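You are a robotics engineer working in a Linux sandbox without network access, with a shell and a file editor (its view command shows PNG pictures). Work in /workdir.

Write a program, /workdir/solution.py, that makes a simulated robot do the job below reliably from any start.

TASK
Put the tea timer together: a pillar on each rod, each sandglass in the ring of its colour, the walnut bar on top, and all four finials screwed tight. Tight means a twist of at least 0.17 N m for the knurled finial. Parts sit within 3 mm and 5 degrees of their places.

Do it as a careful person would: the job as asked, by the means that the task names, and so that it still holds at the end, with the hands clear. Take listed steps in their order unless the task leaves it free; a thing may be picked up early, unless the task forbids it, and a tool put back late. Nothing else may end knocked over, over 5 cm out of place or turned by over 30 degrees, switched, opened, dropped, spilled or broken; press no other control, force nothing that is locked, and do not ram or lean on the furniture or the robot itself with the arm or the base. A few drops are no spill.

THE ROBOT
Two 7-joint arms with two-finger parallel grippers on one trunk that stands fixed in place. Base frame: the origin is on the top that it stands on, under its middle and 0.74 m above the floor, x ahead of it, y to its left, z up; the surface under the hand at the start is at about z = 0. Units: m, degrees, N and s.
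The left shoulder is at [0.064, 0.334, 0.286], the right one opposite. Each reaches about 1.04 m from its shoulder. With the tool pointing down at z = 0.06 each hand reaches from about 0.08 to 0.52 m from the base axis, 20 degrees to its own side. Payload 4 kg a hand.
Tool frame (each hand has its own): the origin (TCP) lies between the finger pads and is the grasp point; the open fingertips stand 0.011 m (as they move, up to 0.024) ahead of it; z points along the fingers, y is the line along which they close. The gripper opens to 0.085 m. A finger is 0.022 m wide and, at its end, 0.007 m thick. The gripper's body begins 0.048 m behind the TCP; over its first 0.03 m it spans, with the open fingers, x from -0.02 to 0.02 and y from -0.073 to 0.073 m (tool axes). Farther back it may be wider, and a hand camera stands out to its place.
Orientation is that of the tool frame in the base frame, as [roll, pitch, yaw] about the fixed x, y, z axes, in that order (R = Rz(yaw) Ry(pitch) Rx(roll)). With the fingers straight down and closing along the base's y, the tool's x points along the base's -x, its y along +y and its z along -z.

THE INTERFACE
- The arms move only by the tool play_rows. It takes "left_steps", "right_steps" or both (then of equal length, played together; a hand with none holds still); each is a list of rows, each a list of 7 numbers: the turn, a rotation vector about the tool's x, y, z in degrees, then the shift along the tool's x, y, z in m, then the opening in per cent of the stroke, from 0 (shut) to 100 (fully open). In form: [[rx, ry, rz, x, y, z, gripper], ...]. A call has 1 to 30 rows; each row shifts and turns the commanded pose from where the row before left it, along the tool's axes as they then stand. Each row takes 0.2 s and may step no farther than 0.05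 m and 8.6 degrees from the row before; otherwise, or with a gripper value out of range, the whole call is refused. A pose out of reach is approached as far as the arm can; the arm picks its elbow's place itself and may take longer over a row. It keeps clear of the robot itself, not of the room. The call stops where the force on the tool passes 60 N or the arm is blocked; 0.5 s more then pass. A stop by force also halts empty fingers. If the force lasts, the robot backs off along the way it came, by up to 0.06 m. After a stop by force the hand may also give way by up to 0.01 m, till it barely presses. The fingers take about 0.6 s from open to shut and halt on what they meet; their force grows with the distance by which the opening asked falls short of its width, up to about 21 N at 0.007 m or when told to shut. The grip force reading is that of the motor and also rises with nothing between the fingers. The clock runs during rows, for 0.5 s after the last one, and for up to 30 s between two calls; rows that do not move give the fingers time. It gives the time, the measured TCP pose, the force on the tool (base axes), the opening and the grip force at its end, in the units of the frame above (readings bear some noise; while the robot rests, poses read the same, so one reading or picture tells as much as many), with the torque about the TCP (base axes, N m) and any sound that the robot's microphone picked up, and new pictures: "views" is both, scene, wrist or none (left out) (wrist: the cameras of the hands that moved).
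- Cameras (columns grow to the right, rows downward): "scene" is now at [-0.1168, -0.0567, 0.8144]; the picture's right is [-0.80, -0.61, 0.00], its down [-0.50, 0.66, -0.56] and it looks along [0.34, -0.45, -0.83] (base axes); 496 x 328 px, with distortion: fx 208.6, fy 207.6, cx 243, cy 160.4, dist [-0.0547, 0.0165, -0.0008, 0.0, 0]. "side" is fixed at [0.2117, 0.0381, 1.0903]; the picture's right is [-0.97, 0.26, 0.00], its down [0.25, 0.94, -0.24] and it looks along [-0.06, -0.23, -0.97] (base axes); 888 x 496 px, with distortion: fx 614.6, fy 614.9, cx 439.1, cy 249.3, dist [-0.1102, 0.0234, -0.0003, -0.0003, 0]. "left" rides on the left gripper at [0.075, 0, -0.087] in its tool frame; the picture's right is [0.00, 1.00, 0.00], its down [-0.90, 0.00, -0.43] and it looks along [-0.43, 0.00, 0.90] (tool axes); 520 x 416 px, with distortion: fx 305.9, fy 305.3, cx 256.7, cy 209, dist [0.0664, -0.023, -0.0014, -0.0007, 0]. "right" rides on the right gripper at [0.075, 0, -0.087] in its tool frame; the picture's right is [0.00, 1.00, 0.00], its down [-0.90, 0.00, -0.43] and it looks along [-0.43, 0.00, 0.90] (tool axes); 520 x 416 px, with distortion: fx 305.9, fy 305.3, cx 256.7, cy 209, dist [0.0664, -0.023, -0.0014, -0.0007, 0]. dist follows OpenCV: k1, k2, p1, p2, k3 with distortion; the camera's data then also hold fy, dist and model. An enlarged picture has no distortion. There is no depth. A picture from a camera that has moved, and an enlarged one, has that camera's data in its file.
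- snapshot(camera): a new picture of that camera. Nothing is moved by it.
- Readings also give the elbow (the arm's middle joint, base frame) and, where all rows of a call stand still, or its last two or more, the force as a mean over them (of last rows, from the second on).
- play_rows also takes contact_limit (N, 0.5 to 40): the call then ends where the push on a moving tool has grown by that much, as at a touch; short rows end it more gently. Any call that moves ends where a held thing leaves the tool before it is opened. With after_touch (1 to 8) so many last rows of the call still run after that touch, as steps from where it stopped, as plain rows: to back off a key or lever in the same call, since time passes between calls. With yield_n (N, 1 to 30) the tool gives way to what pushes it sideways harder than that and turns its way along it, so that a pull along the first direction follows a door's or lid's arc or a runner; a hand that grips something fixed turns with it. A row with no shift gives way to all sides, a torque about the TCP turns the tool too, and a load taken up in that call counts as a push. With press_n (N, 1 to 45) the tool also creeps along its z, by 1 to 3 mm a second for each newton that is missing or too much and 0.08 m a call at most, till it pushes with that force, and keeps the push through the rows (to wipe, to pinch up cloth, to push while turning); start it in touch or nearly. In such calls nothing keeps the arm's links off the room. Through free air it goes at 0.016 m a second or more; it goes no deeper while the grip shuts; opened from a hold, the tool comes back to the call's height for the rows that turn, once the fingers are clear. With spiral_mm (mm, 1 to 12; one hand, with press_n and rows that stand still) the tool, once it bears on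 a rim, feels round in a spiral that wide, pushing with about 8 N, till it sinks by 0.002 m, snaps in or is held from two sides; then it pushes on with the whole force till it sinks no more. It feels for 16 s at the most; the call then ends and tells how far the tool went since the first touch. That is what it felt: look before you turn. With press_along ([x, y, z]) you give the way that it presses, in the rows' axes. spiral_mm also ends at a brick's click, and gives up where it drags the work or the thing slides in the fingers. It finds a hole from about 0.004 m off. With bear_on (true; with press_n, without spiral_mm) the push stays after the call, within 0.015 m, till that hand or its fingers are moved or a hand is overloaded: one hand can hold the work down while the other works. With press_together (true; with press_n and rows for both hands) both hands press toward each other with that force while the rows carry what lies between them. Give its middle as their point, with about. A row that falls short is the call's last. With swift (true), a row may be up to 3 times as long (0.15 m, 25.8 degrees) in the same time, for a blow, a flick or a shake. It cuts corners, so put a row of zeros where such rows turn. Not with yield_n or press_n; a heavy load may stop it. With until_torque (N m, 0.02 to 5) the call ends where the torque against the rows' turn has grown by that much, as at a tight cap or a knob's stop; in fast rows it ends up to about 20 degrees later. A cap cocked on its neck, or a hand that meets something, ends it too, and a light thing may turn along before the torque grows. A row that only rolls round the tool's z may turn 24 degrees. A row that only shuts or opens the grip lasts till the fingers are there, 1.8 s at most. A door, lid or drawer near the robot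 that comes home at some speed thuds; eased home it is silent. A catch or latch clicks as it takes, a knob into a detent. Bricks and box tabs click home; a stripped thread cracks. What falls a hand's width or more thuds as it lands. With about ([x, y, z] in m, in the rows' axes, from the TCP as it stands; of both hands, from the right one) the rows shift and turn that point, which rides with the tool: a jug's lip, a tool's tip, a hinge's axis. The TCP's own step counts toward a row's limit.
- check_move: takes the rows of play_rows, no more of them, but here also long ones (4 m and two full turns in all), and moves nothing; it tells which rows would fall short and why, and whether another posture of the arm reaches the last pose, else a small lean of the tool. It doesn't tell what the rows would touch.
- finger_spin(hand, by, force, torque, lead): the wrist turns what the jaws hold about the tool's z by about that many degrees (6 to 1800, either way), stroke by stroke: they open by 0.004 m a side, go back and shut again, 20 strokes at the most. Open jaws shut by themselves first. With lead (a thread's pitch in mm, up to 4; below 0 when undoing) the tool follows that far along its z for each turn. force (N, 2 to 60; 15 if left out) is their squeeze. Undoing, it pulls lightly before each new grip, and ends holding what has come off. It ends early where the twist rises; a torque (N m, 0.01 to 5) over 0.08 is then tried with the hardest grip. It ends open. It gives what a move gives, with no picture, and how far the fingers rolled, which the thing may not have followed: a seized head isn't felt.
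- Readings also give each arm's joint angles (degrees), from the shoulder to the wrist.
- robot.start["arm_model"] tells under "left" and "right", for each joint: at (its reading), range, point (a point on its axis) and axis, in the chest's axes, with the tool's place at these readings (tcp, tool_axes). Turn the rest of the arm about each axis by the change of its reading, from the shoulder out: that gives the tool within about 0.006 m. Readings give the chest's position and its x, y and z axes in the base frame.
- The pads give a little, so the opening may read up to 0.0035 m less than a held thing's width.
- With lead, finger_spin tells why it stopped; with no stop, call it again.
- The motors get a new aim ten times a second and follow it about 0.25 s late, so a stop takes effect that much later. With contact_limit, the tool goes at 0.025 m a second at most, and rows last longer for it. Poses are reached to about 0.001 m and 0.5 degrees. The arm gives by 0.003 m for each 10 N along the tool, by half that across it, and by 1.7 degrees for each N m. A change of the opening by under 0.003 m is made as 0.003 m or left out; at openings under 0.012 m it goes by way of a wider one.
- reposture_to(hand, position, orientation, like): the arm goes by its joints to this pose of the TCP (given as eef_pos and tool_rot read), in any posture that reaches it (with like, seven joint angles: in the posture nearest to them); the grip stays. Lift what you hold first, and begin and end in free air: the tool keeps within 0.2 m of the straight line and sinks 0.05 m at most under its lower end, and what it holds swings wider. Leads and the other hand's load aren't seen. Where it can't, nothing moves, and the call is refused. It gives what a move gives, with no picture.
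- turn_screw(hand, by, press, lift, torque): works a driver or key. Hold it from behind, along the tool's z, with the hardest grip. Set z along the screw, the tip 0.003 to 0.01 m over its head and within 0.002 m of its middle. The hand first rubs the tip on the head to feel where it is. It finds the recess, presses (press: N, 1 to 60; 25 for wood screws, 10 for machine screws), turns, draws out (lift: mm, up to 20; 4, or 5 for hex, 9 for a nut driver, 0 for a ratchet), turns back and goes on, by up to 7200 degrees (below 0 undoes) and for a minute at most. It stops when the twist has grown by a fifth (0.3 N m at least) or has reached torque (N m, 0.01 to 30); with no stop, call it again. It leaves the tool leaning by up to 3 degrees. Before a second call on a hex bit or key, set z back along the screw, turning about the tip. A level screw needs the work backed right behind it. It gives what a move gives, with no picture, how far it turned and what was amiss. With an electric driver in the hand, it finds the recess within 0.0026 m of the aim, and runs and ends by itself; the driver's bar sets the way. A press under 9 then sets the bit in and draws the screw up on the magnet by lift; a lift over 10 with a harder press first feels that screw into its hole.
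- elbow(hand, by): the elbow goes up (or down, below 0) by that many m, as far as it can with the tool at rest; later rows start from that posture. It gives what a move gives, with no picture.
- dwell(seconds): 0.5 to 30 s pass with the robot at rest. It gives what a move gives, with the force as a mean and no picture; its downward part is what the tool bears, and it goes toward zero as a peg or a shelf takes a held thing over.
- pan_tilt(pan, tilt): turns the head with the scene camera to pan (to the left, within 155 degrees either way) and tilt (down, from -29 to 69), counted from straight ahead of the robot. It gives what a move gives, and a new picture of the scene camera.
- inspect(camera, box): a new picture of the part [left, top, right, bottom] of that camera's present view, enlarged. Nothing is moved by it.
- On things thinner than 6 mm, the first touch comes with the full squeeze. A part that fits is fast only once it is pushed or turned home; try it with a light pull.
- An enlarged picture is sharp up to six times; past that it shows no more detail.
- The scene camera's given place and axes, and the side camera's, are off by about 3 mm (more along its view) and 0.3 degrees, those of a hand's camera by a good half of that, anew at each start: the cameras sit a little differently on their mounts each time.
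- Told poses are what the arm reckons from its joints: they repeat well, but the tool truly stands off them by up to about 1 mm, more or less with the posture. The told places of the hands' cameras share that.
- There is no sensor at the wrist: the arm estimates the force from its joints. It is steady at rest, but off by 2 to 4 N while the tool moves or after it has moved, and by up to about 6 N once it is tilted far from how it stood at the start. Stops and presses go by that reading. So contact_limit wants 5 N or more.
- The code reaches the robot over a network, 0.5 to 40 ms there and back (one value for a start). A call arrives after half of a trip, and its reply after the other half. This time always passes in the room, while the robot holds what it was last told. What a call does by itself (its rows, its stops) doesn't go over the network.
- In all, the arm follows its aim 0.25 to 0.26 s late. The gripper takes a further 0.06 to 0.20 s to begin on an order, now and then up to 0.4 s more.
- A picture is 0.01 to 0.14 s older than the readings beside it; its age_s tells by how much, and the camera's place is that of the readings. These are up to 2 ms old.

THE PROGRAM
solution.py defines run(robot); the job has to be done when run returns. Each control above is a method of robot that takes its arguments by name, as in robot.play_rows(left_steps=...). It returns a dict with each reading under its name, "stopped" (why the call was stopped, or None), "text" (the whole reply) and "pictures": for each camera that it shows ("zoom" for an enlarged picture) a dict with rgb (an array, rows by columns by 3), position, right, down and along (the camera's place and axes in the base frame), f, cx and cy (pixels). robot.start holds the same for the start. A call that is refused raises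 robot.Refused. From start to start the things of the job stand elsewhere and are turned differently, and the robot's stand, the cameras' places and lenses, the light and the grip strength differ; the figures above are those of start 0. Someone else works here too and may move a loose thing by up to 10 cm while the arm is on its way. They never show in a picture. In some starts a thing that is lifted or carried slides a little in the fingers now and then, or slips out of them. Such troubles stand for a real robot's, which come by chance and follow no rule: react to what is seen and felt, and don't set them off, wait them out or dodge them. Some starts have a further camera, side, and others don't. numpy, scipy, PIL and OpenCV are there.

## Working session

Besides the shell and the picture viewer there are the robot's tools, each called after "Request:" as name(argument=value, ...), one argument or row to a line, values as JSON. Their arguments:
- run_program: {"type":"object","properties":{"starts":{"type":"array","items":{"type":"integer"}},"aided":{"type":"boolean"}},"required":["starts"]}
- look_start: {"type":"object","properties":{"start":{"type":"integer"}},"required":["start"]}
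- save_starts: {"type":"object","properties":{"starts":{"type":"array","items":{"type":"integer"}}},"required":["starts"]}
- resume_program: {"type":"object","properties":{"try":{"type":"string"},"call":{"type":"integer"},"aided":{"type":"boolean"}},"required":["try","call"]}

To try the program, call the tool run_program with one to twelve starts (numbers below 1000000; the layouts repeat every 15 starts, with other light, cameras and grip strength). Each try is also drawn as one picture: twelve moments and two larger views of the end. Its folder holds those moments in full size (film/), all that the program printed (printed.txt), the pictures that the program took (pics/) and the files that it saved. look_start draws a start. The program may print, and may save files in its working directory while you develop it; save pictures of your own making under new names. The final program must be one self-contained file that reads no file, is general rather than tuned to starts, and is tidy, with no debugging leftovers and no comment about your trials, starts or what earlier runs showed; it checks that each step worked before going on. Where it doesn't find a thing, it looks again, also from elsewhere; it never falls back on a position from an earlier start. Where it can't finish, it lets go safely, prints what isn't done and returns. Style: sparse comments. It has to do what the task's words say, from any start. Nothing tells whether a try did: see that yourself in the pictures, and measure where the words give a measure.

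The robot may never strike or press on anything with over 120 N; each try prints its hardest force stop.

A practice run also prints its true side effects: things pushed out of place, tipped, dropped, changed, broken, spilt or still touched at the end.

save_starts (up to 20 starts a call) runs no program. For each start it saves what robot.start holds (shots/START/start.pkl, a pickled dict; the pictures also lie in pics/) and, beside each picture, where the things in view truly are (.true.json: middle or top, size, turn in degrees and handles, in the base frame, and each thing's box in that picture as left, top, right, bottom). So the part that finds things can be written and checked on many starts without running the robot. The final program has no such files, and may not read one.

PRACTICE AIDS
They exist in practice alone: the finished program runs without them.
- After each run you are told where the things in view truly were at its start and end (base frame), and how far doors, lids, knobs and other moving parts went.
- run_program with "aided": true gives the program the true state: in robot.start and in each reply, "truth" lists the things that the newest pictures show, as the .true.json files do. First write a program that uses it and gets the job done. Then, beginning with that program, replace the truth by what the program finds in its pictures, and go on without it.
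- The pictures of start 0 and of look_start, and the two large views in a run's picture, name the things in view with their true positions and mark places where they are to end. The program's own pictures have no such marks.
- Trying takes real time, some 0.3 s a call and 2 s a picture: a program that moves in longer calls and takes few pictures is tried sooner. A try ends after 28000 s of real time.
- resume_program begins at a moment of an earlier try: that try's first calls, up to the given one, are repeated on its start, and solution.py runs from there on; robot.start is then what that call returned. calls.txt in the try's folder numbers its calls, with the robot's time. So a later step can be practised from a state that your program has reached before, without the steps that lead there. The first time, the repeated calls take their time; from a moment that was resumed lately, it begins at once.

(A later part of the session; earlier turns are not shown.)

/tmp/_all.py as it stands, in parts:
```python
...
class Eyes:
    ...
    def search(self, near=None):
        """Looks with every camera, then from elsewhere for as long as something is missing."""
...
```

Request:
run_program(
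  starts=[0,1,2,3,4,8,9,13],
  aided=true,
)

```text
start 0: the program ran to its end; ended at 382 s after 237 calls; force stops 0; side effects: none; picture: runs/018_start0/film.png
truly, at the start (base frame, m): brass pillar middle [0.069, -0.222, 0.055], turned -41.0 degrees; brass pillar middle [0.108, -0.178, 0.055], turned -41.0 degrees; brass pillar middle [0.146, -0.135, 0.055], turned -41.0 degrees; brass pillar middle [0.184, -0.091, 0.055], turned -41.0 degrees; green sandglass middle [0.135, -0.03, 0.048], turned -67.0 degrees; yellow sandglass middle [-0.08, -0.229, 0.048], turned -60.0 degrees; red sandglass middle [0.03, -0.125, 0.048], turned -44.0 degrees; walnut top bar middle [0.482, -0.443, 0.021], turned -53.0 degrees; knurled finial middle [0.33, -0.534, 0.013], turned -64.0 degrees; knurled finial middle [0.437, -0.581, 0.013], turned -29.0 degrees; knurled finial middle [0.266, -0.465, 0.013], turned -46.0 degrees; knurled finial middle [0.306, -0.594, 0.013], turned -58.0 degrees; bar rest middle [0.482, -0.443, 0.007], turned -53.0 degrees; marble timer base middle [0.251, -0.308, 0.067], turned -45.0 degrees
truly, at the end (base frame, m): brass pillar middle [0.272, -0.33, 0.067], turned 169.0 degrees; brass pillar middle [0.23, -0.286, 0.067], turned -146.0 degrees; brass pillar middle [0.188, -0.244, 0.067], turned 41.0 degrees; brass pillar middle [0.315, -0.372, 0.067], turned -109.0 degrees; green sandglass middle [0.209, -0.266, 0.065], turned -37.0 degrees; yellow sandglass middle [0.252, -0.307, 0.065], turned 48.0 degrees; red sandglass middle [0.294, -0.351, 0.065], turned -149.0 degrees; walnut top bar middle [0.48, -0.442, 0.021], turned -51.0 degrees; knurled finial middle [0.33, -0.534, 0.013], turned -64.0 degrees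; knurled finial middle [0.437, -0.581, 0.013], turned -29.0 degrees; knurled finial middle [0.266, -0.465, 0.013], turned -46.0 degrees; knurled finial middle [0.306, -0.594, 0.013], turned -58.0 degrees; bar rest middle [0.482, -0.443, 0.007], turned -53.0 degrees; marble timer base middle [0.251, -0.308, 0.067], turned -45.0 degrees; pillar holder middle [0.127, -0.157, 0.016], turned -41.0 degrees
Stopped: the walnut bar slipped out of the fingers
Not done: walnut bar, finial, finial, finial, finial
calls 237 cpu 29 
127:gauge pillar True [ 1.1 -0.6  2.4] [ 0. -0. -0.]; 145:gauge green sandglass True [-1.9  0.5  2.5] [-0. -0. -0.]; 185:jam red sandglass 4.3; 233:Trouble the walnut bar would not come up; 235:Dropped the walnut bar slipped out of the fingers

start 1: the program ran to its end; ended at 1233 s after 759 calls; force stops 0; side effects: none; picture: runs/018_start1/film.png
truly, at the start (base frame, m): brass pillar middle [0.087, 0.185, 0.055], turned -90.0 degrees; brass pillar middle [0.145, 0.185, 0.055], turned -90.0 degrees; brass pillar middle [0.203, 0.185, 0.055], turned -90.0 degrees; brass pillar middle [0.261, 0.185, 0.055], turned -90.0 degrees; green sandglass middle [0.141, 0.377, 0.048], turned -95.0 degrees; yellow sandglass middle [0.014, 0.196, 0.048], turned -106.0 degrees; red sandglass middle [0.219, 0.341, 0.048], turned -82.0 degrees; walnut top bar middle [0.313, -0.286, 0.021], turned -92.0 degrees; knurled finial middle [-0.023, -0.102, 0.013], turned -72.0 degrees; knurled finial middle [0.01, -0.25, 0.013], turned -108.0 degrees; knurled finial middle [0.169, -0.198, 0.013], turned -84.0 degrees; knurled finial middle [0.246, -0.142, 0.013], turned -127.0 degrees; marble timer base middle [0.16, 0.005, 0.067], turned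 -90.0 degrees; pillar holder middle [0.174, 0.185, 0.016], turned -90.0 degrees; teak slat middle [0.335, 0.655, 0.021], turned -90.0 degrees; teak slat middle [0.26, 0.655, 0.021], turned -90.0 degrees
truly, at the end (base frame, m): brass pillar middle [0.16, -0.082, 0.067], turned 23.0 degrees; brass pillar middle [0.16, 0.038, 0.067], turned -68.0 degrees; brass pillar middle [0.159, 0.097, 0.067], turned -90.0 degrees; brass pillar middle [0.16, -0.022, 0.067], turned -60.0 degrees; green sandglass middle [0.16, 0.067, 0.065], turned 160.0 degrees; yellow sandglass middle [0.16, 0.009, 0.065], turned 101.0 degrees; red sandglass middle [0.16, -0.053, 0.065], turned 61.0 degrees; walnut top bar middle [0.16, 0.007, 0.116], turned -90.0 degrees; knurled finial middle [0.16, 0.098, 0.135], turned -84.0 degrees; knurled finial middle [0.16, -0.082, 0.135], turned 83.0 degrees; knurled finial middle [0.16, -0.022, 0.135], turned -110.0 degrees; knurled finial middle [0.16, 0.038, 0.135], turned -144.0 degrees; marble timer base middle [0.16, 0.008, 0.067], turned -90.0 degrees; bar rest middle [0.313, -0.286, 0.007], turned -92.0 degrees; pillar holder middle [0.174, 0.185, 0.016], turned -90.0 degrees
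The tea timer is put together.
calls 758 cpu 66 0.22 0.22 0.22 0.22 | .0.22 0.22 0.22 0.22 
184:jam red sandglass 3.8; 192:jam red sandglass 3.4; 193:spiral; 582:moved finial [ 0.01 -0.25 -0.  ] [ 0.089  0.007 -0.   ]; 587:Blocked reposture_to was refused: it found no way there; nothing moved

start 2: the program ran to its end; ended at 1391 s after 836 calls; force stops 0; side effects: none; picture: runs/018_start2/film.png
truly, at the start (base frame, m): brass pillar middle [0.078, -0.186, 0.055], turned -42.0 degrees; brass pillar middle [0.117, -0.143, 0.055], turned -42.0 degrees; brass pillar middle [0.156, -0.1, 0.055], turned -42.0 degrees; brass pillar middle [0.194, -0.057, 0.055], turned -42.0 degrees; green sandglass middle [0.129, 0.037, 0.048], turned -17.0 degrees; yellow sandglass middle [-0.009, -0.278, 0.048], turned -16.0 degrees; red sandglass middle [0.067, -0.062, 0.048], turned -56.0 degrees; walnut top bar middle [0.48, -0.426, 0.021], turned -62.0 degrees; knurled finial middle [0.297, -0.477, 0.013], turned -77.0 degrees; knurled finial middle [0.458, -0.562, 0.013], turned -45.0 degrees; knurled finial middle [0.331, -0.539, 0.013], turned -20.0 degrees; knurled finial middle [0.262, -0.518, 0.013], turned -46.0 degrees; bar rest middle [0.48, -0.426, 0.007], turned -62.0 degrees; marble timer base middle [0.251, -0.308, 0.067], turned -45.0 degrees
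truly, at the end (base frame, m): brass pillar middle [0.189, -0.243, 0.067], turned -103.0 degrees; brass pillar middle [0.232, -0.286, 0.067], turned -42.0 degrees; brass pillar middle [0.273, -0.329, 0.067], turned -111.0 degrees; brass pillar middle [0.315, -0.371, 0.066], turned -118.0 degrees; green sandglass middle [0.211, -0.264, 0.065], turned -18.0 degrees; yellow sandglass middle [0.253, -0.308, 0.065], turned 140.0 degrees; red sandglass middle [0.295, -0.35, 0.065], turned 160.0 degrees; walnut top bar middle [0.252, -0.308, 0.116], turned -46.0 degrees; knurled finial middle [0.189, -0.242, 0.135], turned -26.0 degrees; knurled finial middle [0.315, -0.371, 0.135], turned -71.0 degrees; knurled finial middle [0.273, -0.328, 0.135], turned -39.0 degrees; knurled finial middle [0.231, -0.285, 0.135], turned -36.0 degrees; marble timer base middle [0.252, -0.307, 0.067], turned -46.0 degrees; bar rest middle [0.48, -0.426, 0.007], turned -62.0 degrees; copper pipe middle [-0.152, 0.025, 0.108], turned -45.0 degrees; pillar holder middle [0.136, -0.122, 0.016], turned -42.0 degrees
The tea timer is put together.
calls 836 cpu 43 0.22 0.22 0.22 0.22 | 0.22 0.22 ...0.18 ...0.18 
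257:jam finial 3.5; 262:jam finial 2.9; 263:spiral; 558:Trouble the fingers did not close on the finial; 562:moved finial [ 0.297 -0.476 -0.   ] [ 0.045 -0.023  0.   ]

start 3: the program ran to its end; ended at 457 s after 347 calls; force stops 0; side effects: none; picture: runs/018_start3/film.png
truly, at the start (base frame, m): brass pillar middle [0.064, -0.192, 0.055], turned -50.0 degrees; brass pillar middle [0.108, -0.155, 0.055], turned -50.0 degrees; brass pillar middle [0.153, -0.118, 0.055], turned -50.0 degrees; brass pillar middle [0.198, -0.081, 0.055], turned -50.0 degrees; green sandglass middle [0.172, 0.019, 0.048], turned -40.0 degrees; yellow sandglass middle [0.002, -0.155, 0.048], turned -61.0 degrees; red sandglass middle [0.066, -0.094, 0.048], turned -24.0 degrees; walnut top bar middle [0.514, -0.344, 0.021], turned -81.0 degrees; knurled finial middle [0.225, -0.52, 0.013], turned -56.0 degrees; knurled finial middle [0.316, -0.63, 0.013], turned -78.0 degrees; knurled finial middle [0.312, -0.465, 0.013], turned -44.0 degrees; knurled finial middle [0.396, -0.529, 0.013], turned -37.0 degrees; bar rest middle [0.514, -0.344, 0.007], turned -81.0 degrees; marble timer base middle [0.251, -0.308, 0.067], turned -45.0 degrees; pillar holder middle [0.131, -0.136, 0.016], turned -50.0 degrees
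truly, at the end (base frame, m): brass pillar middle [0.188, -0.244, 0.067], turned -125.0 degrees; brass pillar middle [0.229, -0.287, 0.067], turned 25.0 degrees; brass pillar middle [0.272, -0.329, 0.067], turned -118.0 degrees; brass pillar middle [0.314, -0.372, 0.067], turned -118.0 degrees; green sandglass middle [0.209, -0.266, 0.065], turned -11.0 degrees; yellow sandglass middle [0.251, -0.309, 0.065], turned -14.0 degrees; red sandglass middle [0.294, -0.351, 0.065], turned -144.0 degrees; walnut top bar middle [0.25, -0.308, 0.116], turned -45.0 degrees; knurled finial middle [0.314, -0.372, 0.141], turned 19.0 degrees; knurled finial middle [0.316, -0.63, 0.013], turned -78.0 degrees; knurled finial middle [0.312, -0.465, 0.013], turned -44.0 degrees; knurled finial middle [0.396, -0.529, 0.013], turned -37.0 degrees; marble timer base middle [0.251, -0.308, 0.067], turned -45.0 degrees; bar rest middle [0.514, -0.344, 0.007], turned -81.0 degrees; pillar holder middle [0.131, -0.136, 0.016], turned -50.0 degrees
Stopped: DEV GUARD the base is not where it was
Not done: finial, finial, finial, finial
calls 347 cpu 37 
145:gauge green sandglass True [-1.4  0.8  2.5] [-0. -0.  0.]; 160:jam green sandglass 2.7; 188:gauge red sandglass True [-1.7 -0.2  2.1] [-0. -0.  0.]; 216:gauge yellow sandglass True [-2.4  0.   3.4] [ 0. -0.  0.]; 288:Trouble the base is not where it was; 307:Trouble the base is not where it was; 326:Trouble the base is not where it was; 345:Trouble the base is not where it was

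start 4: the program ran to its end; ended at 555 s after 394 calls; force stops 0; side effects: none; picture: runs/018_start4/film.png
truly, at the start (base frame, m): brass pillar middle [0.078, -0.148, 0.055], turned -46.0 degrees; brass pillar middle [0.119, -0.107, 0.055], turned -46.0 degrees; brass pillar middle [0.161, -0.067, 0.055], turned -46.0 degrees; brass pillar middle [0.202, -0.026, 0.055], turned -46.0 degrees; green sandglass middle [0.099, 0.002, 0.048], turned -61.0 degrees; yellow sandglass middle [-0.022, -0.198, 0.048], turned -59.0 degrees; red sandglass middle [0.05, -0.221, 0.048], turned -17.0 degrees; walnut top bar middle [0.468, -0.348, 0.021], turned -62.0 degrees; knurled finial middle [0.221, -0.54, 0.013], turned -38.0 degrees; knurled finial middle [0.47, -0.547, 0.013], turned -54.0 degrees; knurled finial middle [0.363, -0.465, 0.013], turned -34.0 degrees; knurled finial middle [0.322, -0.556, 0.013], turned -70.0 degrees; bar rest middle [0.468, -0.348, 0.007], turned -62.0 degrees; marble timer base middle [0.251, -0.308, 0.067], turned -45.0 degrees
truly, at the end (base frame, m): brass pillar middle [0.188, -0.243, 0.067], turned 89.0 degrees; brass pillar middle [0.272, -0.329, 0.067], turned -120.0 degrees; brass pillar middle [0.315, -0.371, 0.067], turned -120.0 degrees; brass pillar middle [0.23, -0.286, 0.067], turned -52.0 degrees; green sandglass middle [0.209, -0.266, 0.065], turned -91.0 degrees; yellow sandglass middle [0.252, -0.308, 0.065], turned 8.0 degrees; red sandglass middle [0.293, -0.35, 0.065], turned -149.0 degrees; walnut top bar middle [0.251, -0.308, 0.116], turned -45.0 degrees; knurled finial middle [0.221, -0.54, 0.013], turned -38.0 degrees; knurled finial middle [0.27, -0.442, 0.013], turned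 72.0 degrees; knurled finial middle [0.363, -0.465, 0.013], turned -34.0 degrees; knurled finial middle [0.315, -0.371, 0.141], turned 9.0 degrees; marble timer base middle [0.251, -0.308, 0.067], turned -45.0 degrees; bar rest middle [0.468, -0.348, 0.007], turned -62.0 degrees; pillar holder middle [0.14, -0.087, 0.016], turned -46.0 degrees
Stopped: DEV GUARD the base is not where it was
Not done: finial, finial, finial, finial
calls 394 cpu 58 
180:gauge yellow sandglass True [-2.   0.3  2.3] [ 0. -0.  0.]; 238:gauge red sandglass True [-1.8 -0.5  1.7] [ 0. -1. -0.]; 252:jam red sandglass 4.6; 257:jam red sandglass 4.4; 258:spiral; 313:Trouble the finial is not in its place; 354:Trouble the base is not where it was; 373:Trouble the base is not where it was; 392:Trouble the base is not where it was

start 8: the program ran to its end; ended at 1296 s after 820 calls; force stops 0; side effects: none; picture: runs/018_start8/film.png
truly, at the start (base frame, m): brass pillar middle [0.078, 0.195, 0.055], turned -91.0 degrees; brass pillar middle [0.136, 0.193, 0.055], turned -91.0 degrees; brass pillar middle [0.194, 0.192, 0.055], turned -91.0 degrees; brass pillar middle [0.252, 0.19, 0.055], turned -91.0 degrees; green sandglass middle [0.335, 0.291, 0.048], turned -72.0 degrees; yellow sandglass middle [-0.009, 0.286, 0.048], turned -104.0 degrees; red sandglass middle [0.175, 0.334, 0.048], turned -107.0 degrees; walnut top bar middle [0.236, -0.26, 0.021], turned -88.0 degrees; knurled finial middle [-0.027, -0.114, 0.013], turned -96.0 degrees; knurled finial middle [0.007, -0.196, 0.013], turned -117.0 degrees; knurled finial middle [0.084, -0.163, 0.013], turned -54.0 degrees; knurled finial middle [0.132, -0.167, 0.013], turned -81.0 degrees; copper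 pipe middle [0.11, 0.525, 0.108], turned -90.0 degrees; teak slat middle [0.335, 0.655, 0.021], turned -90.0 degrees; marble timer base middle [0.16, 0.005, 0.067], turned -90.0 degrees; teak slat middle [0.26, 0.655, 0.021], turned -90.0 degrees
truly, at the end (base frame, m): brass pillar middle [0.161, -0.081, 0.067], turned 29.0 degrees; brass pillar middle [0.161, -0.02, 0.067], turned 6.0 degrees; brass pillar middle [0.162, 0.1, 0.067], turned -76.0 degrees; green sandglass middle [0.162, 0.069, 0.065], turned -147.0 degrees; yellow sandglass middle [0.161, 0.009, 0.065], turned -59.0 degrees; red sandglass middle [0.162, -0.05, 0.065], turned -2.0 degrees; walnut top bar middle [0.162, 0.009, 0.116], turned -90.0 degrees; knurled finial middle [0.161, 0.039, 0.135], turned -137.0 degrees; knurled finial middle [0.161, 0.099, 0.135], turned -111.0 degrees; knurled finial middle [0.078, 0.012, 0.013], turned 40.0 degrees; knurled finial middle [0.161, -0.021, 0.135], turned -89.0 degrees; pillar holder middle [0.165, 0.193, 0.016], turned -91.0 degrees; marble timer base middle [0.161, 0.009, 0.067], turned -90.0 degrees; bar rest middle [0.236, -0.26, 0.007], turned -88.0 degrees; copper pipe middle [0.11, 0.525, 0.108], turned -90.0 degrees
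Stopped: DEV GUARD no way was found to bring a finial to its place
Not done: finial
calls 820 cpu 146 0.22 0.22 0.22 
138:gauge green sandglass True [-1.8 -0.2  2.7] [-0. -0.  0.]; 180:jam red sandglass 4.6; 295:Trouble the finial is not in its place; 438:jam finial 3.3; 444:jam finial 3.8; 445:spiral; 454:Trouble the left hand met something on its way; 575:jam finial 2.8; 581:jam finial 3.6; 582:spiral; 678:gauge finial True [-2.2  0.1  1.9] [-0. -2. -0.]; 683:jam finial 2.3; 695:Trouble the finial is not in its place; 698:moved finial [ 0.409 -0.466  0.013] [ 0.113 -0.     0.   ]; 731:jam finial 3.6; 736:jam finial 3.2; 737:spiral; 818:Trouble no way was found to bring a finial to its place

start 9: the program ran to its end; ended at 1199 s after 734 calls; force stops 0; side effects: none; picture: runs/018_start9/film.png
truly, at the start (base frame, m): brass pillar middle [0.06, 0.16, 0.055], turned -94.0 degrees; brass pillar middle [0.118, 0.155, 0.055], turned -94.0 degrees; brass pillar middle [0.176, 0.151, 0.055], turned -94.0 degrees; brass pillar middle [0.234, 0.146, 0.055], turned -94.0 degrees; green sandglass middle [0.308, 0.173, 0.048], turned -63.0 degrees; yellow sandglass middle [0.035, 0.248, 0.048], turned -118.0 degrees; red sandglass middle [0.194, 0.269, 0.048], turned -64.0 degrees; walnut top bar middle [0.292, -0.303, 0.021], turned -88.0 degrees; knurled finial middle [0.065, -0.189, 0.013], turned -88.0 degrees; knurled finial middle [0.02, -0.259, 0.013], turned -101.0 degrees; knurled finial middle [0.124, -0.265, 0.013], turned -54.0 degrees; knurled finial middle [0.068, -0.254, 0.013], turned -76.0 degrees; teak slat middle [0.335, 0.555, 0.021], turned -90.0 degrees; bar rest middle [0.292, -0.303, 0.007], turned -88.0 degrees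; teak slat middle [0.26, 0.555, 0.021], turned -90.0 degrees; slat rest middle [0.26, 0.555, 0.007], turned -90.0 degrees
truly, at the end (base frame, m): brass pillar middle [0.159, -0.063, 0.067], turned -63.0 degrees; brass pillar middle [0.158, -0.003, 0.067], turned -79.0 degrees; brass pillar middle [0.159, -0.123, 0.067], turned -108.0 degrees; brass pillar middle [0.161, -0.183, 0.067], turned -123.0 degrees; green sandglass middle [0.159, -0.034, 0.065], turned -114.0 degrees; yellow sandglass middle [0.16, -0.093, 0.065], turned 70.0 degrees; red sandglass middle [0.16, -0.152, 0.065], turned 12.0 degrees; walnut top bar middle [0.159, -0.094, 0.116], turned -89.0 degrees; knurled finial middle [0.158, -0.003, 0.135], turned 37.0 degrees; knurled finial middle [0.16, -0.123, 0.135], turned 100.0 degrees; knurled finial middle [0.161, -0.183, 0.135], turned 57.0 degrees; knurled finial middle [0.159, -0.063, 0.135], turned 153.0 degrees; marble timer base middle [0.159, -0.093, 0.067], turned -89.0 degrees; bar rest middle [0.293, -0.303, 0.007], turned -88.0 degrees; pillar holder middle [0.147, 0.153, 0.016], turned -94.0 degrees
The tea timer is put together.
calls 734 cpu 56 0.22 0.22 0.22 0.22 | 0.22 0.22 0.22 0.22 
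139:gauge green sandglass True [-1.4 -0.1  2.3] [-0. -0.  0.]; 179:jam red sandglass 4.8; 208:gauge yellow sandglass False [0. 0. 0.] [0. 0. 0.]; 465:gauge finial True [-1.5 -0.  -0.3] [ 0. -4. -0.]; 591:gauge finial True [-0.2 -0.1 -0.7] [ 0. -3. -0.]

start 13: the program ran to its end; ended at 227 s after 145 calls; force stops 2, the hardest at 77 N; side effects: none; picture: runs/018_start13/film.png
truly, at the start (base frame, m): brass pillar middle [0.049, 0.179, 0.055], turned -93.0 degrees; brass pillar middle [0.107, 0.176, 0.055], turned -93.0 degrees; brass pillar middle [0.165, 0.173, 0.055], turned -93.0 degrees; brass pillar middle [0.223, 0.171, 0.055], turned -93.0 degrees; green sandglass middle [0.221, 0.288, 0.048], turned -86.0 degrees; yellow sandglass middle [0.147, 0.255, 0.048], turned -53.0 degrees; red sandglass middle [0.209, 0.353, 0.048], turned -77.0 degrees; walnut top bar middle [0.192, -0.272, 0.021], turned -87.0 degrees; knurled finial middle [-0.013, -0.166, 0.013], turned -71.0 degrees; knurled finial middle [0.067, -0.24, 0.013], turned -113.0 degrees; knurled finial middle [-0.014, -0.101, 0.013], turned -97.0 degrees; knurled finial middle [0.115, -0.259, 0.013], turned -96.0 degrees; marble timer base middle [0.16, 0.005, 0.067], turned -90.0 degrees; teak slat middle [0.335, 0.655, 0.021], turned -90.0 degrees; copper pipe middle [0.11, 0.525, 0.108], turned -90.0 degrees; teak slat middle [0.26, 0.655, 0.021], turned -90.0 degrees
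truly, at the end (base frame, m): brass pillar middle [0.16, 0.035, 0.067], turned 110.0 degrees; brass pillar middle [0.186, 0.033, 0.031], turned -153.0 degrees; brass pillar middle [0.161, -0.025, 0.067], turned -78.0 degrees; brass pillar middle [0.16, -0.084, 0.067], turned -88.0 degrees; green sandglass middle [0.221, 0.288, 0.048], turned -86.0 degrees; yellow sandglass middle [0.147, 0.255, 0.048], turned -53.0 degrees; red sandglass middle [0.209, 0.353, 0.048], turned -77.0 degrees; walnut top bar middle [0.192, -0.272, 0.021], turned -87.0 degrees; knurled finial middle [-0.013, -0.166, 0.013], turned -71.0 degrees; knurled finial middle [0.067, -0.24, 0.013], turned -113.0 degrees; knurled finial middle [-0.014, -0.101, 0.013], turned -97.0 degrees; knurled finial middle [0.115, -0.259, 0.013], turned -96.0 degrees; pillar holder middle [0.136, 0.175, 0.016], turned -93.0 degrees
Stopped: DEV GUARD stopped (right hand): the arm was blocked (hand on something outside); the commanded pose is now the measured one
Not done: pillar, green sandglass, yellow sandglass, red sandglass, walnut bar, finial, finial, finial, finial
calls 145 cpu 38 
91:Dropped the pillar slipped out of the fingers; 133:Blocked stopped (right hand): the force on the tool passed its limit at 68 N (the readings are from after the stop); t; 138:Blocked stopped (left hand): the force on the tool passed its limit at 77 N (the readings are from after the stop); th; 143:Blocked stopped (right hand): the arm was blocked (hand on something outside); the commanded pose is now the measured
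```

```bash
cd /workdir
for s in 1 2 8 9; do echo "== $s"; grep -h "TWIST\|PRESSED\|SECOND" runs/018_start$s/log.txt | tr -s ' ' | tr '\n' ';' | cut -c1-1500; echo; grep -h "gap 0.02[45]. gf" runs/018_start$s/log.txt | awk '{for(i=1;i<NF;i++) if($i=="gf") print $(i+1)}' | sort -n | sed -n '30p;60p' | tr '\n' ' '; done; grep -v "check_move" runs/018_start13/log.txt | grep -A75 -m1 -B12 "EVENT Dropped" | cut -c1-230 | grep -v "track\|view" 
```

```text
== 1
 TWIST left 0.22 True 72 [(-55.0, 0.136), -90.0] [(-137.0, 0.135), -90.0]; TWIST left 0.22 True 72 [(-18.0, 0.136), -90.0] [(-101.0, 0.135), -90.0]; TWIST left 0.22 True 72 [(3.0, 0.136), -90.0] [(-83.0, 0.135), -90.0]; TWIST left 0.22 True 72 [(175.0, 0.136), -90.0] [(86.0, 0.135), -90.0];SECOND PASS; TWIST left 0.22 False 160 [(-83.0, 0.135), -90.0] [(-84.0, 0.135), -90.0]; TWIST left 0.22 True 0 [(-84.0, 0.135), -90.0] [(-84.0, 0.135), -90.0]; TWIST left 0.22 True 2 [(-137.0, 0.135), -90.0] [(-144.0, 0.135), -90.0]; TWIST left 0.22 True 2 [(-101.0, 0.135), -90.0] [(-110.0, 0.135), -90.0]; TWIST left 0.22 True 1 [(86.0, 0.135), -90.0] [(83.0, 0.135), -90.0];

42.6 42.8 == 2
 TWIST right 0.22 True 83 [(46.0, 0.136), -45.0] [(-33.0, 0.135), -45.0]; TWIST left 0.22 True 72 [(50.0, 0.136), -45.0] [(-26.0, 0.135), -45.0]; TWIST right 0.22 True 72 [(69.0, 0.136), -45.0] [(-13.0, 0.135), -45.0]; TWIST left 0.22 True 80 [(35.0, 0.136), -46.0] [(-24.0, 0.135), -46.0];SECOND PASS; TWIST left 0.22 True 2 [(-26.0, 0.135), -46.0] [(-26.0, 0.135), -46.0]; TWIST left 0.22 True 15 [(-36.0, 0.135), -46.0] [(-36.0, 0.135), -46.0]; TWIST right 0.22 False 160 [(-17.0, 0.135), -46.0] [(-18.0, 0.135), -46.0]; TWIST right 0.22 False 160 [(-18.0, 0.135), -46.0] [(-18.0, 0.135), -46.0]; TWIST right 0.22 False 160 [(-18.0, 0.135), -46.0] [(-19.0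, 0.135), -46.0]; PRESSED [(-32.0, 0.135), -46.0]; PRESSED [(-39.0, 0.135), -46.0]; TWIST right 0.18 True 12 [(-39.0, 0.135), -46.0] [(-39.0, 0.135), -46.0]; TWIST right 0.22 False 160 [(-42.0, 0.135), -46.0] [(-43.0, 0.135), -46.0]; TWIST right 0.22 False 160 [(-43.0, 0.135), -46.0] [(-43.0, 0.135), -46.0]; TWIST right 0.22 False 160 [(-43.0, 0.135), -46.0] [(-43.0, 0.135), -46.0]; PRESSED [(-66.0, 0.135), -46.0]; PRESSED [(-71.0, 0.135), -46.0]; TWIST right 0.18 True 1 [(-71.0, 0.135), -46.0] [(-71.0, 0.135), -46.0];

29.5 29.7 == 8
 TWIST left 0.22 True 72 [(-8.0, 0.136), -90.0] [(-89.0, 0.135), -90.0]; TWIST left 0.22 True 72 [(-52.0, 0.136), -90.0] [(-137.0, 0.135), -90.0]; TWIST left 0.22 True 73 [(-31.0, 0.136), -90.0] [(-111.0, 0.135), -90.0];

== 9
 TWIST left 0.22 True 72 [(127.0, 0.136), -89.0] [(38.0, 0.135), -89.0]; TWIST left 0.22 True 78 [(-179.0, 0.136), -89.0] [(104.0, 0.135), -89.0]; TWIST left 0.22 True 70 [(140.0, 0.136), -89.0] [(56.0, 0.135), -89.0]; TWIST right 0.22 True 73 [(-122.0, 0.136), -89.0] [(156.0, 0.135), -89.0];SECOND PASS; TWIST right 0.22 True 1 [(38.0, 0.135), -89.0] [(37.0, 0.135), -89.0]; TWIST right 0.22 True 1 [(156.0, 0.135), -89.0] [(153.0, 0.135), -89.0]; TWIST right 0.22 True 2 [(103.0, 0.135), -89.0] [(100.0, 0.135), -89.0]; TWIST left 0.22 True 1 [(56.0, 0.135), -89.0] [(57.0, 0.135), -89.0];

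43.5 43.7   87 play_rows r 133.7 [0.1063, 0.1757, 0.0892] [179.8, 0.0, 45.3] F [0.5, -1.4, -0.2] T -0.12 gap 0.028 gf 0.1 {'contact_limit': 8.0}  
  88 play_rows r 134.8 [0.1063, 0.1757, 0.0893] [179.8, 0.0, 44.8] F [0.1, -1.5, -0.1] T -0.15 gap 0.016 gf 38.2   
  89 play_rows r 137.0 [0.1063, 0.1751, 0.2365] [179.8, 0.0, 44.8] F [-0.6, -0.7, -0.4] T -0.13 gap 0.016 gf 38.3   
  gauge pillar True sc 0.59/0.73 foot [-0.  -0.1 77.5] d [ 0.1 -0.1  0.2] rot [-0.3  0.1  0. ]
< take = True
> put(right, slot(pillar,-0.03), None)
  > approach(right, stop([0.16  0.034 0.102],cost 0.9))
    91 reposture_to r 139.9 [0.1601, 0.0369, 0.2365] [-179.7, 0.0, 73.8] F [-0.6, 0.1, 2.5] T -0.05 gap 0.0 gf 30.1  ['heard: thud', 'stopped (right hand): the held thing left the tool; the commanded pose is now the measured one']
  < approach raised Dropped('the pillar slipped out of the fingers')
  EVENT Dropped the pillar slipped out of the fingers
< put raised Dropped('the pillar slipped out of the fingers')
> recover(the pillar slipped out of the fingers)
  > let_go()
    92 play_rows r 140.8 [0.1599, 0.0369, 0.2364] [-179.7, 0.0, 73.8] F [-0.6, 0.0, 2.4] T -0.06 gap 0.012 gf 0.1   
  > search([0.1596 0.037  0.    ])
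    NEW <pillar [ 0.6281 -0.2674  0.008 ] tilt 90.0 yaw 131.3 sc 0.41/1.00>
    missing [] clutter 298 [3.9s]
    missing [] clutter 1048 [0.2s]
    missing [] clutter 3406 [0.2s]
    missing [] clutter 3406 [0.3s]
> choose((slot(pillar,-0.09), slot(pillar,-0.03)))
< choose = (<pillar [0.0491 0.1783 0.012 ] tilt 0.3 yaw -2.6 sc 0.74/0.75>, plan(right,cost 1.2,lean 0), slot(pillar,-0.03), None) [1.2s]
> take(<pillar [0.0491 0.1783 0.012 ] tilt 0.3 yaw -2.6 sc 0.74/0.75>, plan(right,cost 1.2,lean 0))
  106 play_rows r 148.0 [0.1599, 0.0369, 0.2364] [-179.7, 0.0, 73.8] F [-0.5, 0.0, 2.3] T -0.04 gap 0.028 gf 0.0   
  > approach(right, stop([0.049 0.178 0.09 ],cost 0.4))
    > park(left, [..], [..])
      107 reposture_to l 150.0 [0.4521, 0.3315, 0.3115] [-179.9, 0.1, -88.4] F [-0.6, 0.6, 1.0] T 0.12 gap 0.0851 gf 0.1   [2.3, 11.9, 3.2, 92.2, -0.5, 75.9, 89.4]
    < park = True
    108 reposture_to r 157.8 [0.0491, 0.1779, 0.2358] [-180.0, -0.2, -127.3] F [-0.6, -0.7, 1.2] T 0.03 gap 0.028 gf 0.1   [89.2, 30.4, -3.0, 78.9, 1.5, 70.9, 140.4]
  111 play_rows r 163.1 [0.0484, 0.1777, 0.1215] [-180.0, -0.2, -127.4] F [-0.1, 0.8, 0.4] T 0.0 gap 0.028 gf 0.0 {'contact_limit': 12.0}  
  113 play_rows r 165.1 [0.0485, 0.1774, 0.0891] [-180.0, -0.2, -127.4] F [-1.8, 1.0, 1.6] T -0.01 gap 0.028 gf 0.0 {'contact_limit': 8.0}  
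  114 play_rows r 166.2 [0.0485, 0.1777, 0.0902] [-180.0, -0.2, -127.4] F [-1.5, 0.4, 1.7] T -0.03 gap 0.016 gf 37.1   
  115 play_rows r 168.4 [0.0487, 0.1773, 0.2355] [-179.9, -0.3, -127.4] F [-2.2, -0.1, 0.7] T -0.17 gap 0.016 gf 38.5   
  gauge pillar True sc 0.70/0.73 foot [-1.   0.4 78. ] d [-0.9  0.4 -0.2] rot [-0.2  0.  -0. ]
< take = True
> put(right, slot(pillar,-0.03), None)
  > approach(right, stop([0.16  0.035 0.102],cost 0.8))
    117 reposture_to r 176.3 [0.1595, 0.0354, 0.2357] [-179.8, -0.4, 75.1] F [-0.6, 1.1, 0.3] T -0.07 gap 0.016 gf 37.5   [73.5, 13.7, -1.1, 104.6, 0.1, 61.2, 0.5]
  > sight_base(right)
  gauge pillar True sc 0.57/0.75 foot [-0.4  0.4 78.4] d [ 0.6 -0.   0.4] rot [-0.   0.1  0. ]
  > insert(right, , 0.1100)
    121 play_rows r 177.8 [0.1594, 0.0344, 0.2172] [-179.8, -0.4, 75.1] F [-0.8, -1.0, -0.5] T 0.0 gap 0.016 gf 37.9 {'contact_limit': 12.0}  
    gauge pillar True sc 0.60/0.75 foot [-0.2  0.2 78.5] d [ 0.1 -0.1  0.1] rot [ 0.   0.1 -0. ]
    123 play_rows r 178.8 [0.1592, 0.0345, 0.2157] [-179.9, 0.1, 75.1] F [-0.8, -0.5, -0.1] T -0.04 gap 0.016 gf 37.6 {'contact_limit': 12.0}  
    124 play_rows r 179.5 [0.1605, 0.0341, 0.2152] [-179.9, 0.1, 75.1] F [-1.2, -1.1, -0.6] T -0.1 gap 0.016 gf 37.8   
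    125 play_rows r 180.2 [0.1596, 0.0352, 0.2156] [-179.9, 0.1, 75.1] F [-1.9, -0.7, -1.1] T -0.14 gap 0.016 gf 38.0   
    126 play_rows r 180.9 [0.1595, 0.0342, 0.2151] [-179.9, 0.1, 75.1] F [-1.5, -0.7, -1.4] T -0.15 gap 0.016 gf 37.7   
    127 play_rows r 187.5 [0.1596, 0.0344, 0.1257] [-179.9, 0.1, 75.1] F [-1.3, -0.8, 0.3] T -0.05 gap 0.016 gf 37.6 {'contact_limit': 6.0}  
    128 play_rows r 190.0 [0.1594, 0.0349, 0.1018] [-179.9, 0.1, 75.1] F [-1.7, -1.2, 0.9] T -0.03 gap 0.016 gf 37.9 {'contact_limit': 6.0} ["stopped in row 10 (right hand): the force on the tool changed by as much as was asked; t
    lowered True [-0.4  0.5 -0.7]
  129 play_rows r 191.0 [0.1594, 0.0349, 0.1017] [-179.9, 0.2, 75.1] F [-1.7, -0.9, 0.6] T -0.03 gap 0.028 gf 0.1   
  130 play_rows r 192.9 [0.1589, 0.0353, 0.2367] [-179.8, -0.4, 75.1] F [0.0, -0.6, -0.4] T -0.04 gap 0.028 gf 0.1   
  > confirm(right, slot(pillar,-0.03), <pillar [0.1596 0.0344 0.024 ] tilt 0.0 yaw -89.9 sc 0.74/0.75>)
```

```bash
cd /workdir && grep -v "check_move" runs/018_start13/log.txt | grep -A60 "> confirm(right, slot(pillar,-0.03)" | cut -c1-330 | grep -v "track" | tail -n +2 | head -42
```

```text
    view37 call 131 right
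> choose((slot(pillar,-0.09)))
< choose = (<pillar [ 0.6281 -0.2674  0.008 ] tilt 90.0 yaw 131.3 sc 0.41/1.00>, plan(right,cost 3.5,lean 30), slot(pillar,-0.09), None)
> take(<pillar [ 0.6281 -0.2674  0.008 ] tilt 90.0 yaw 131.3 sc 0.41/1.00>, plan(right,cost 3.5,lean 30))
  132 play_rows r 194.0 [0.1585, 0.0354, 0.2359] [-179.8, -0.3, 75.1] F [-0.2, -0.7, -0.1] T -0.05 gap 0.028 gf 0.0   
  > approach(right, stop([ 0.628 -0.188  0.028],cost 0.3))
    133 reposture_to r 197.6 [0.5902, -0.1289, 0.1934] [174.0, 25.1, 90.4] F [-0.6, 1.5, 1.8] T -0.09 gap 0.028 gf 0.1  ['stops so far: 1, the hardest at 68 N', 'stopped (right hand): the force on the tool passed its limit at 68 N (the readings are from after the stop); the commanded pose is now the measured one'] [33.6, 45.8, 0
  < approach raised Blocked('stopped (right hand): the force on the tool passed its limit at 68 N (the readings are from after the stop); the commanded pose is now the measured one')
  EVENT Blocked stopped (right hand): the force on the tool passed its limit at 68 N (the readings are from after the stop); t
< take raised Blocked('stopped (right hand): the force on the tool passed its limit at 68 N (the readings are from after the stop); the commanded pose is now the measured one')
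> recover(stopped (right hand): the force on the tool passed its limit at 68 N (the readings are from after the stop); the commanded pose is now the measured one)
  > let_go()
    134 play_rows r 198.3 [0.5894, -0.1299, 0.1921] [175.5, 24.9, 90.1] F [0.7, 0.4, 1.2] T -0.16 gap 0.028 gf 0.0  ['stops so far: 1, the hardest at 68 N'] 
> choose((slot(pillar,-0.09)))
< choose = (<pillar [ 0.6281 -0.2674  0.008 ] tilt 90.0 yaw 131.3 sc 0.41/1.00>, plan(left,cost 4.9,lean 40), slot(pillar,-0.09), None) [2.9s]
> take(<pillar [ 0.6281 -0.2674  0.008 ] tilt 90.0 yaw 131.3 sc 0.41/1.00>, plan(left,cost 4.9,lean 40))
  135 play_rows l 203.3 [0.4524, 0.3302, 0.3113] [-180.0, 0.1, -88.5] F [0.3, 0.0, -0.3] T 0.11 gap 0.0277 gf 0.1  ['stops so far: 1, the hardest at 68 N'] 
  > approach(left, stop([ 0.628 -0.185  0.027],cost 2.6))
    > park(right, [..], [..])
      136 reposture_to r 205.6 [0.4462, -0.2617, 0.3126] [-180.0, -0.3, 62.2] F [-0.2, -0.9, -0.2] T -0.11 gap 0.028 gf 0.0  ['stops so far: 1, the hardest at 68 N'] [9.1, 11.8, -0.7, 92.1, -0.2, 75.9, 52.5]
    < park = True
    < way_to(left, [-0.5073  0.9879  0.      0.8891 -0.7239  1.0161  1.383 ]) = ([-0.0419  0.2077  0.0541  1.6092 -0.0087  1.3247  1.5568], [-0.3708  0.5904  0.0263  1.3108 -0.3736  1.1801  1.1792], [-0.4949  0.8774  0.0081  1.036  -0.5798  1.0221  0.9867], [-0.5073  0.9879  0.      0.8891 -0.7239  1.0161  1.383 ])
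    137 reposture_to l 207.6 [0.5474, 0.0421, 0.2415] [174.5, -18.7, -79.2] F [-1.8, 0.4, 1.4] T 0.19 gap 0.0277 gf 0.2  ['stops so far: 1, the hardest at 68 N'] [21.2, 33.7, 1.7, 75.3, -21.5, 67.6, 67.9]
    138 reposture_to l 209.0 [0.5857, -0.0921, 0.2013] [171.7, -28.3, -69.0] F [-1.4, 3.4, 0.7] T 0.24 gap 0.0277 gf 0.1  ['stops so far: 2, the hardest at 77 N', 'stopped (left hand): the force on the tool passed its limit at 77 N (the readings are from after the stop); the commanded pose is now the measured one'] [26.8, 43.8, 
  < approach raised Blocked('stopped (left hand): the force on the tool passed its limit at 77 N (the readings are from after the stop); the commanded pose is now the measured one')
  EVENT Blocked stopped (left hand): the force on the tool passed its limit at 77 N (the readings are from after the stop); th
< take raised Blocked('stopped (left hand): the force on the tool passed its limit at 77 N (the readings are from after the stop); the commanded pose is now the measured one')
> recover(stopped (left hand): the force on the tool passed its limit at 77 N (the readings are from after the stop); the commanded pose is now the measured one)
  > let_go()
    139 play_rows l 209.8 [0.5855, -0.0909, 0.2014] [171.1, -28.0, -69.2] F [-0.2, 4.0, 1.4] T 0.04 gap 0.0277 gf 0.0  ['stops so far: 2, the hardest at 77 N'] 
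    140 play_rows r 210.5 [0.4466, -0.2616, 0.3122] [-179.9, -0.2, 62.3] F [-1.6, -1.3, -0.1] T -0.11 gap 0.028 gf 0.0  ['stops so far: 2, the hardest at 77 N'] 
> choose((slot(pillar,-0.09)))
< choose = (<pillar [ 0.6281 -0.2674  0.008 ] tilt 90.0 yaw 131.3 sc 0.41/1.00>, plan(right,cost 5.1,lean 40), slot(pillar,-0.09), None) [3.0s]
> take(<pillar [ 0.6281 -0.2674  0.008 ] tilt 90.0 yaw 131.3 sc 0.41/1.00>, plan(right,cost 5.1,lean 40))
  141 play_rows r 214.2 [0.4467, -0.2616, 0.3122] [-179.9, -0.2, 62.3] F [-1.5, -1.3, -0.4] T -0.12 gap 0.028 gf 0.1  ['stops so far: 2, the hardest at 77 N'] 
  > approach(right, stop([ 0.628 -0.185  0.027],cost 2.7))
    > park(left, [..], [..])
      142 reposture_to l 216.5 [0.4463, 0.2621, 0.3116] [179.9, 0.0, -67.9] F [1.5, 1.8, 1.0] T 0.02 gap 0.0277 gf 0.0  ['stops so far: 2, the hardest at 77 N'] [9.5, 12.0, -0.3, 92.0, 0.0, 76.0, 58.1]
    < park = True
    143 reposture_to r 225.6 [0.5852, -0.1715, 0.219] [-176.0, -38.6, -91.2] F [-1.2, 2.5, 1.7] T -0.11 gap 0.028 gf 0.1  ['stops so far: 3, the hardest at 77 N', 'stopped (right hand): the arm was blocked (hand on something outside); the commanded pose is now the measured one'] [36.1, 49.3, 3.4, 59.2, 30.9, 91.8, -127.9]
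  < approach raised Blocked('stopped (right hand): the arm was blocked (hand on something outside); the commanded pose is now the measured one')
  EVENT Blocked stopped (right hand): the arm was blocked (hand on something outside); the commanded pose is now the measured 
```

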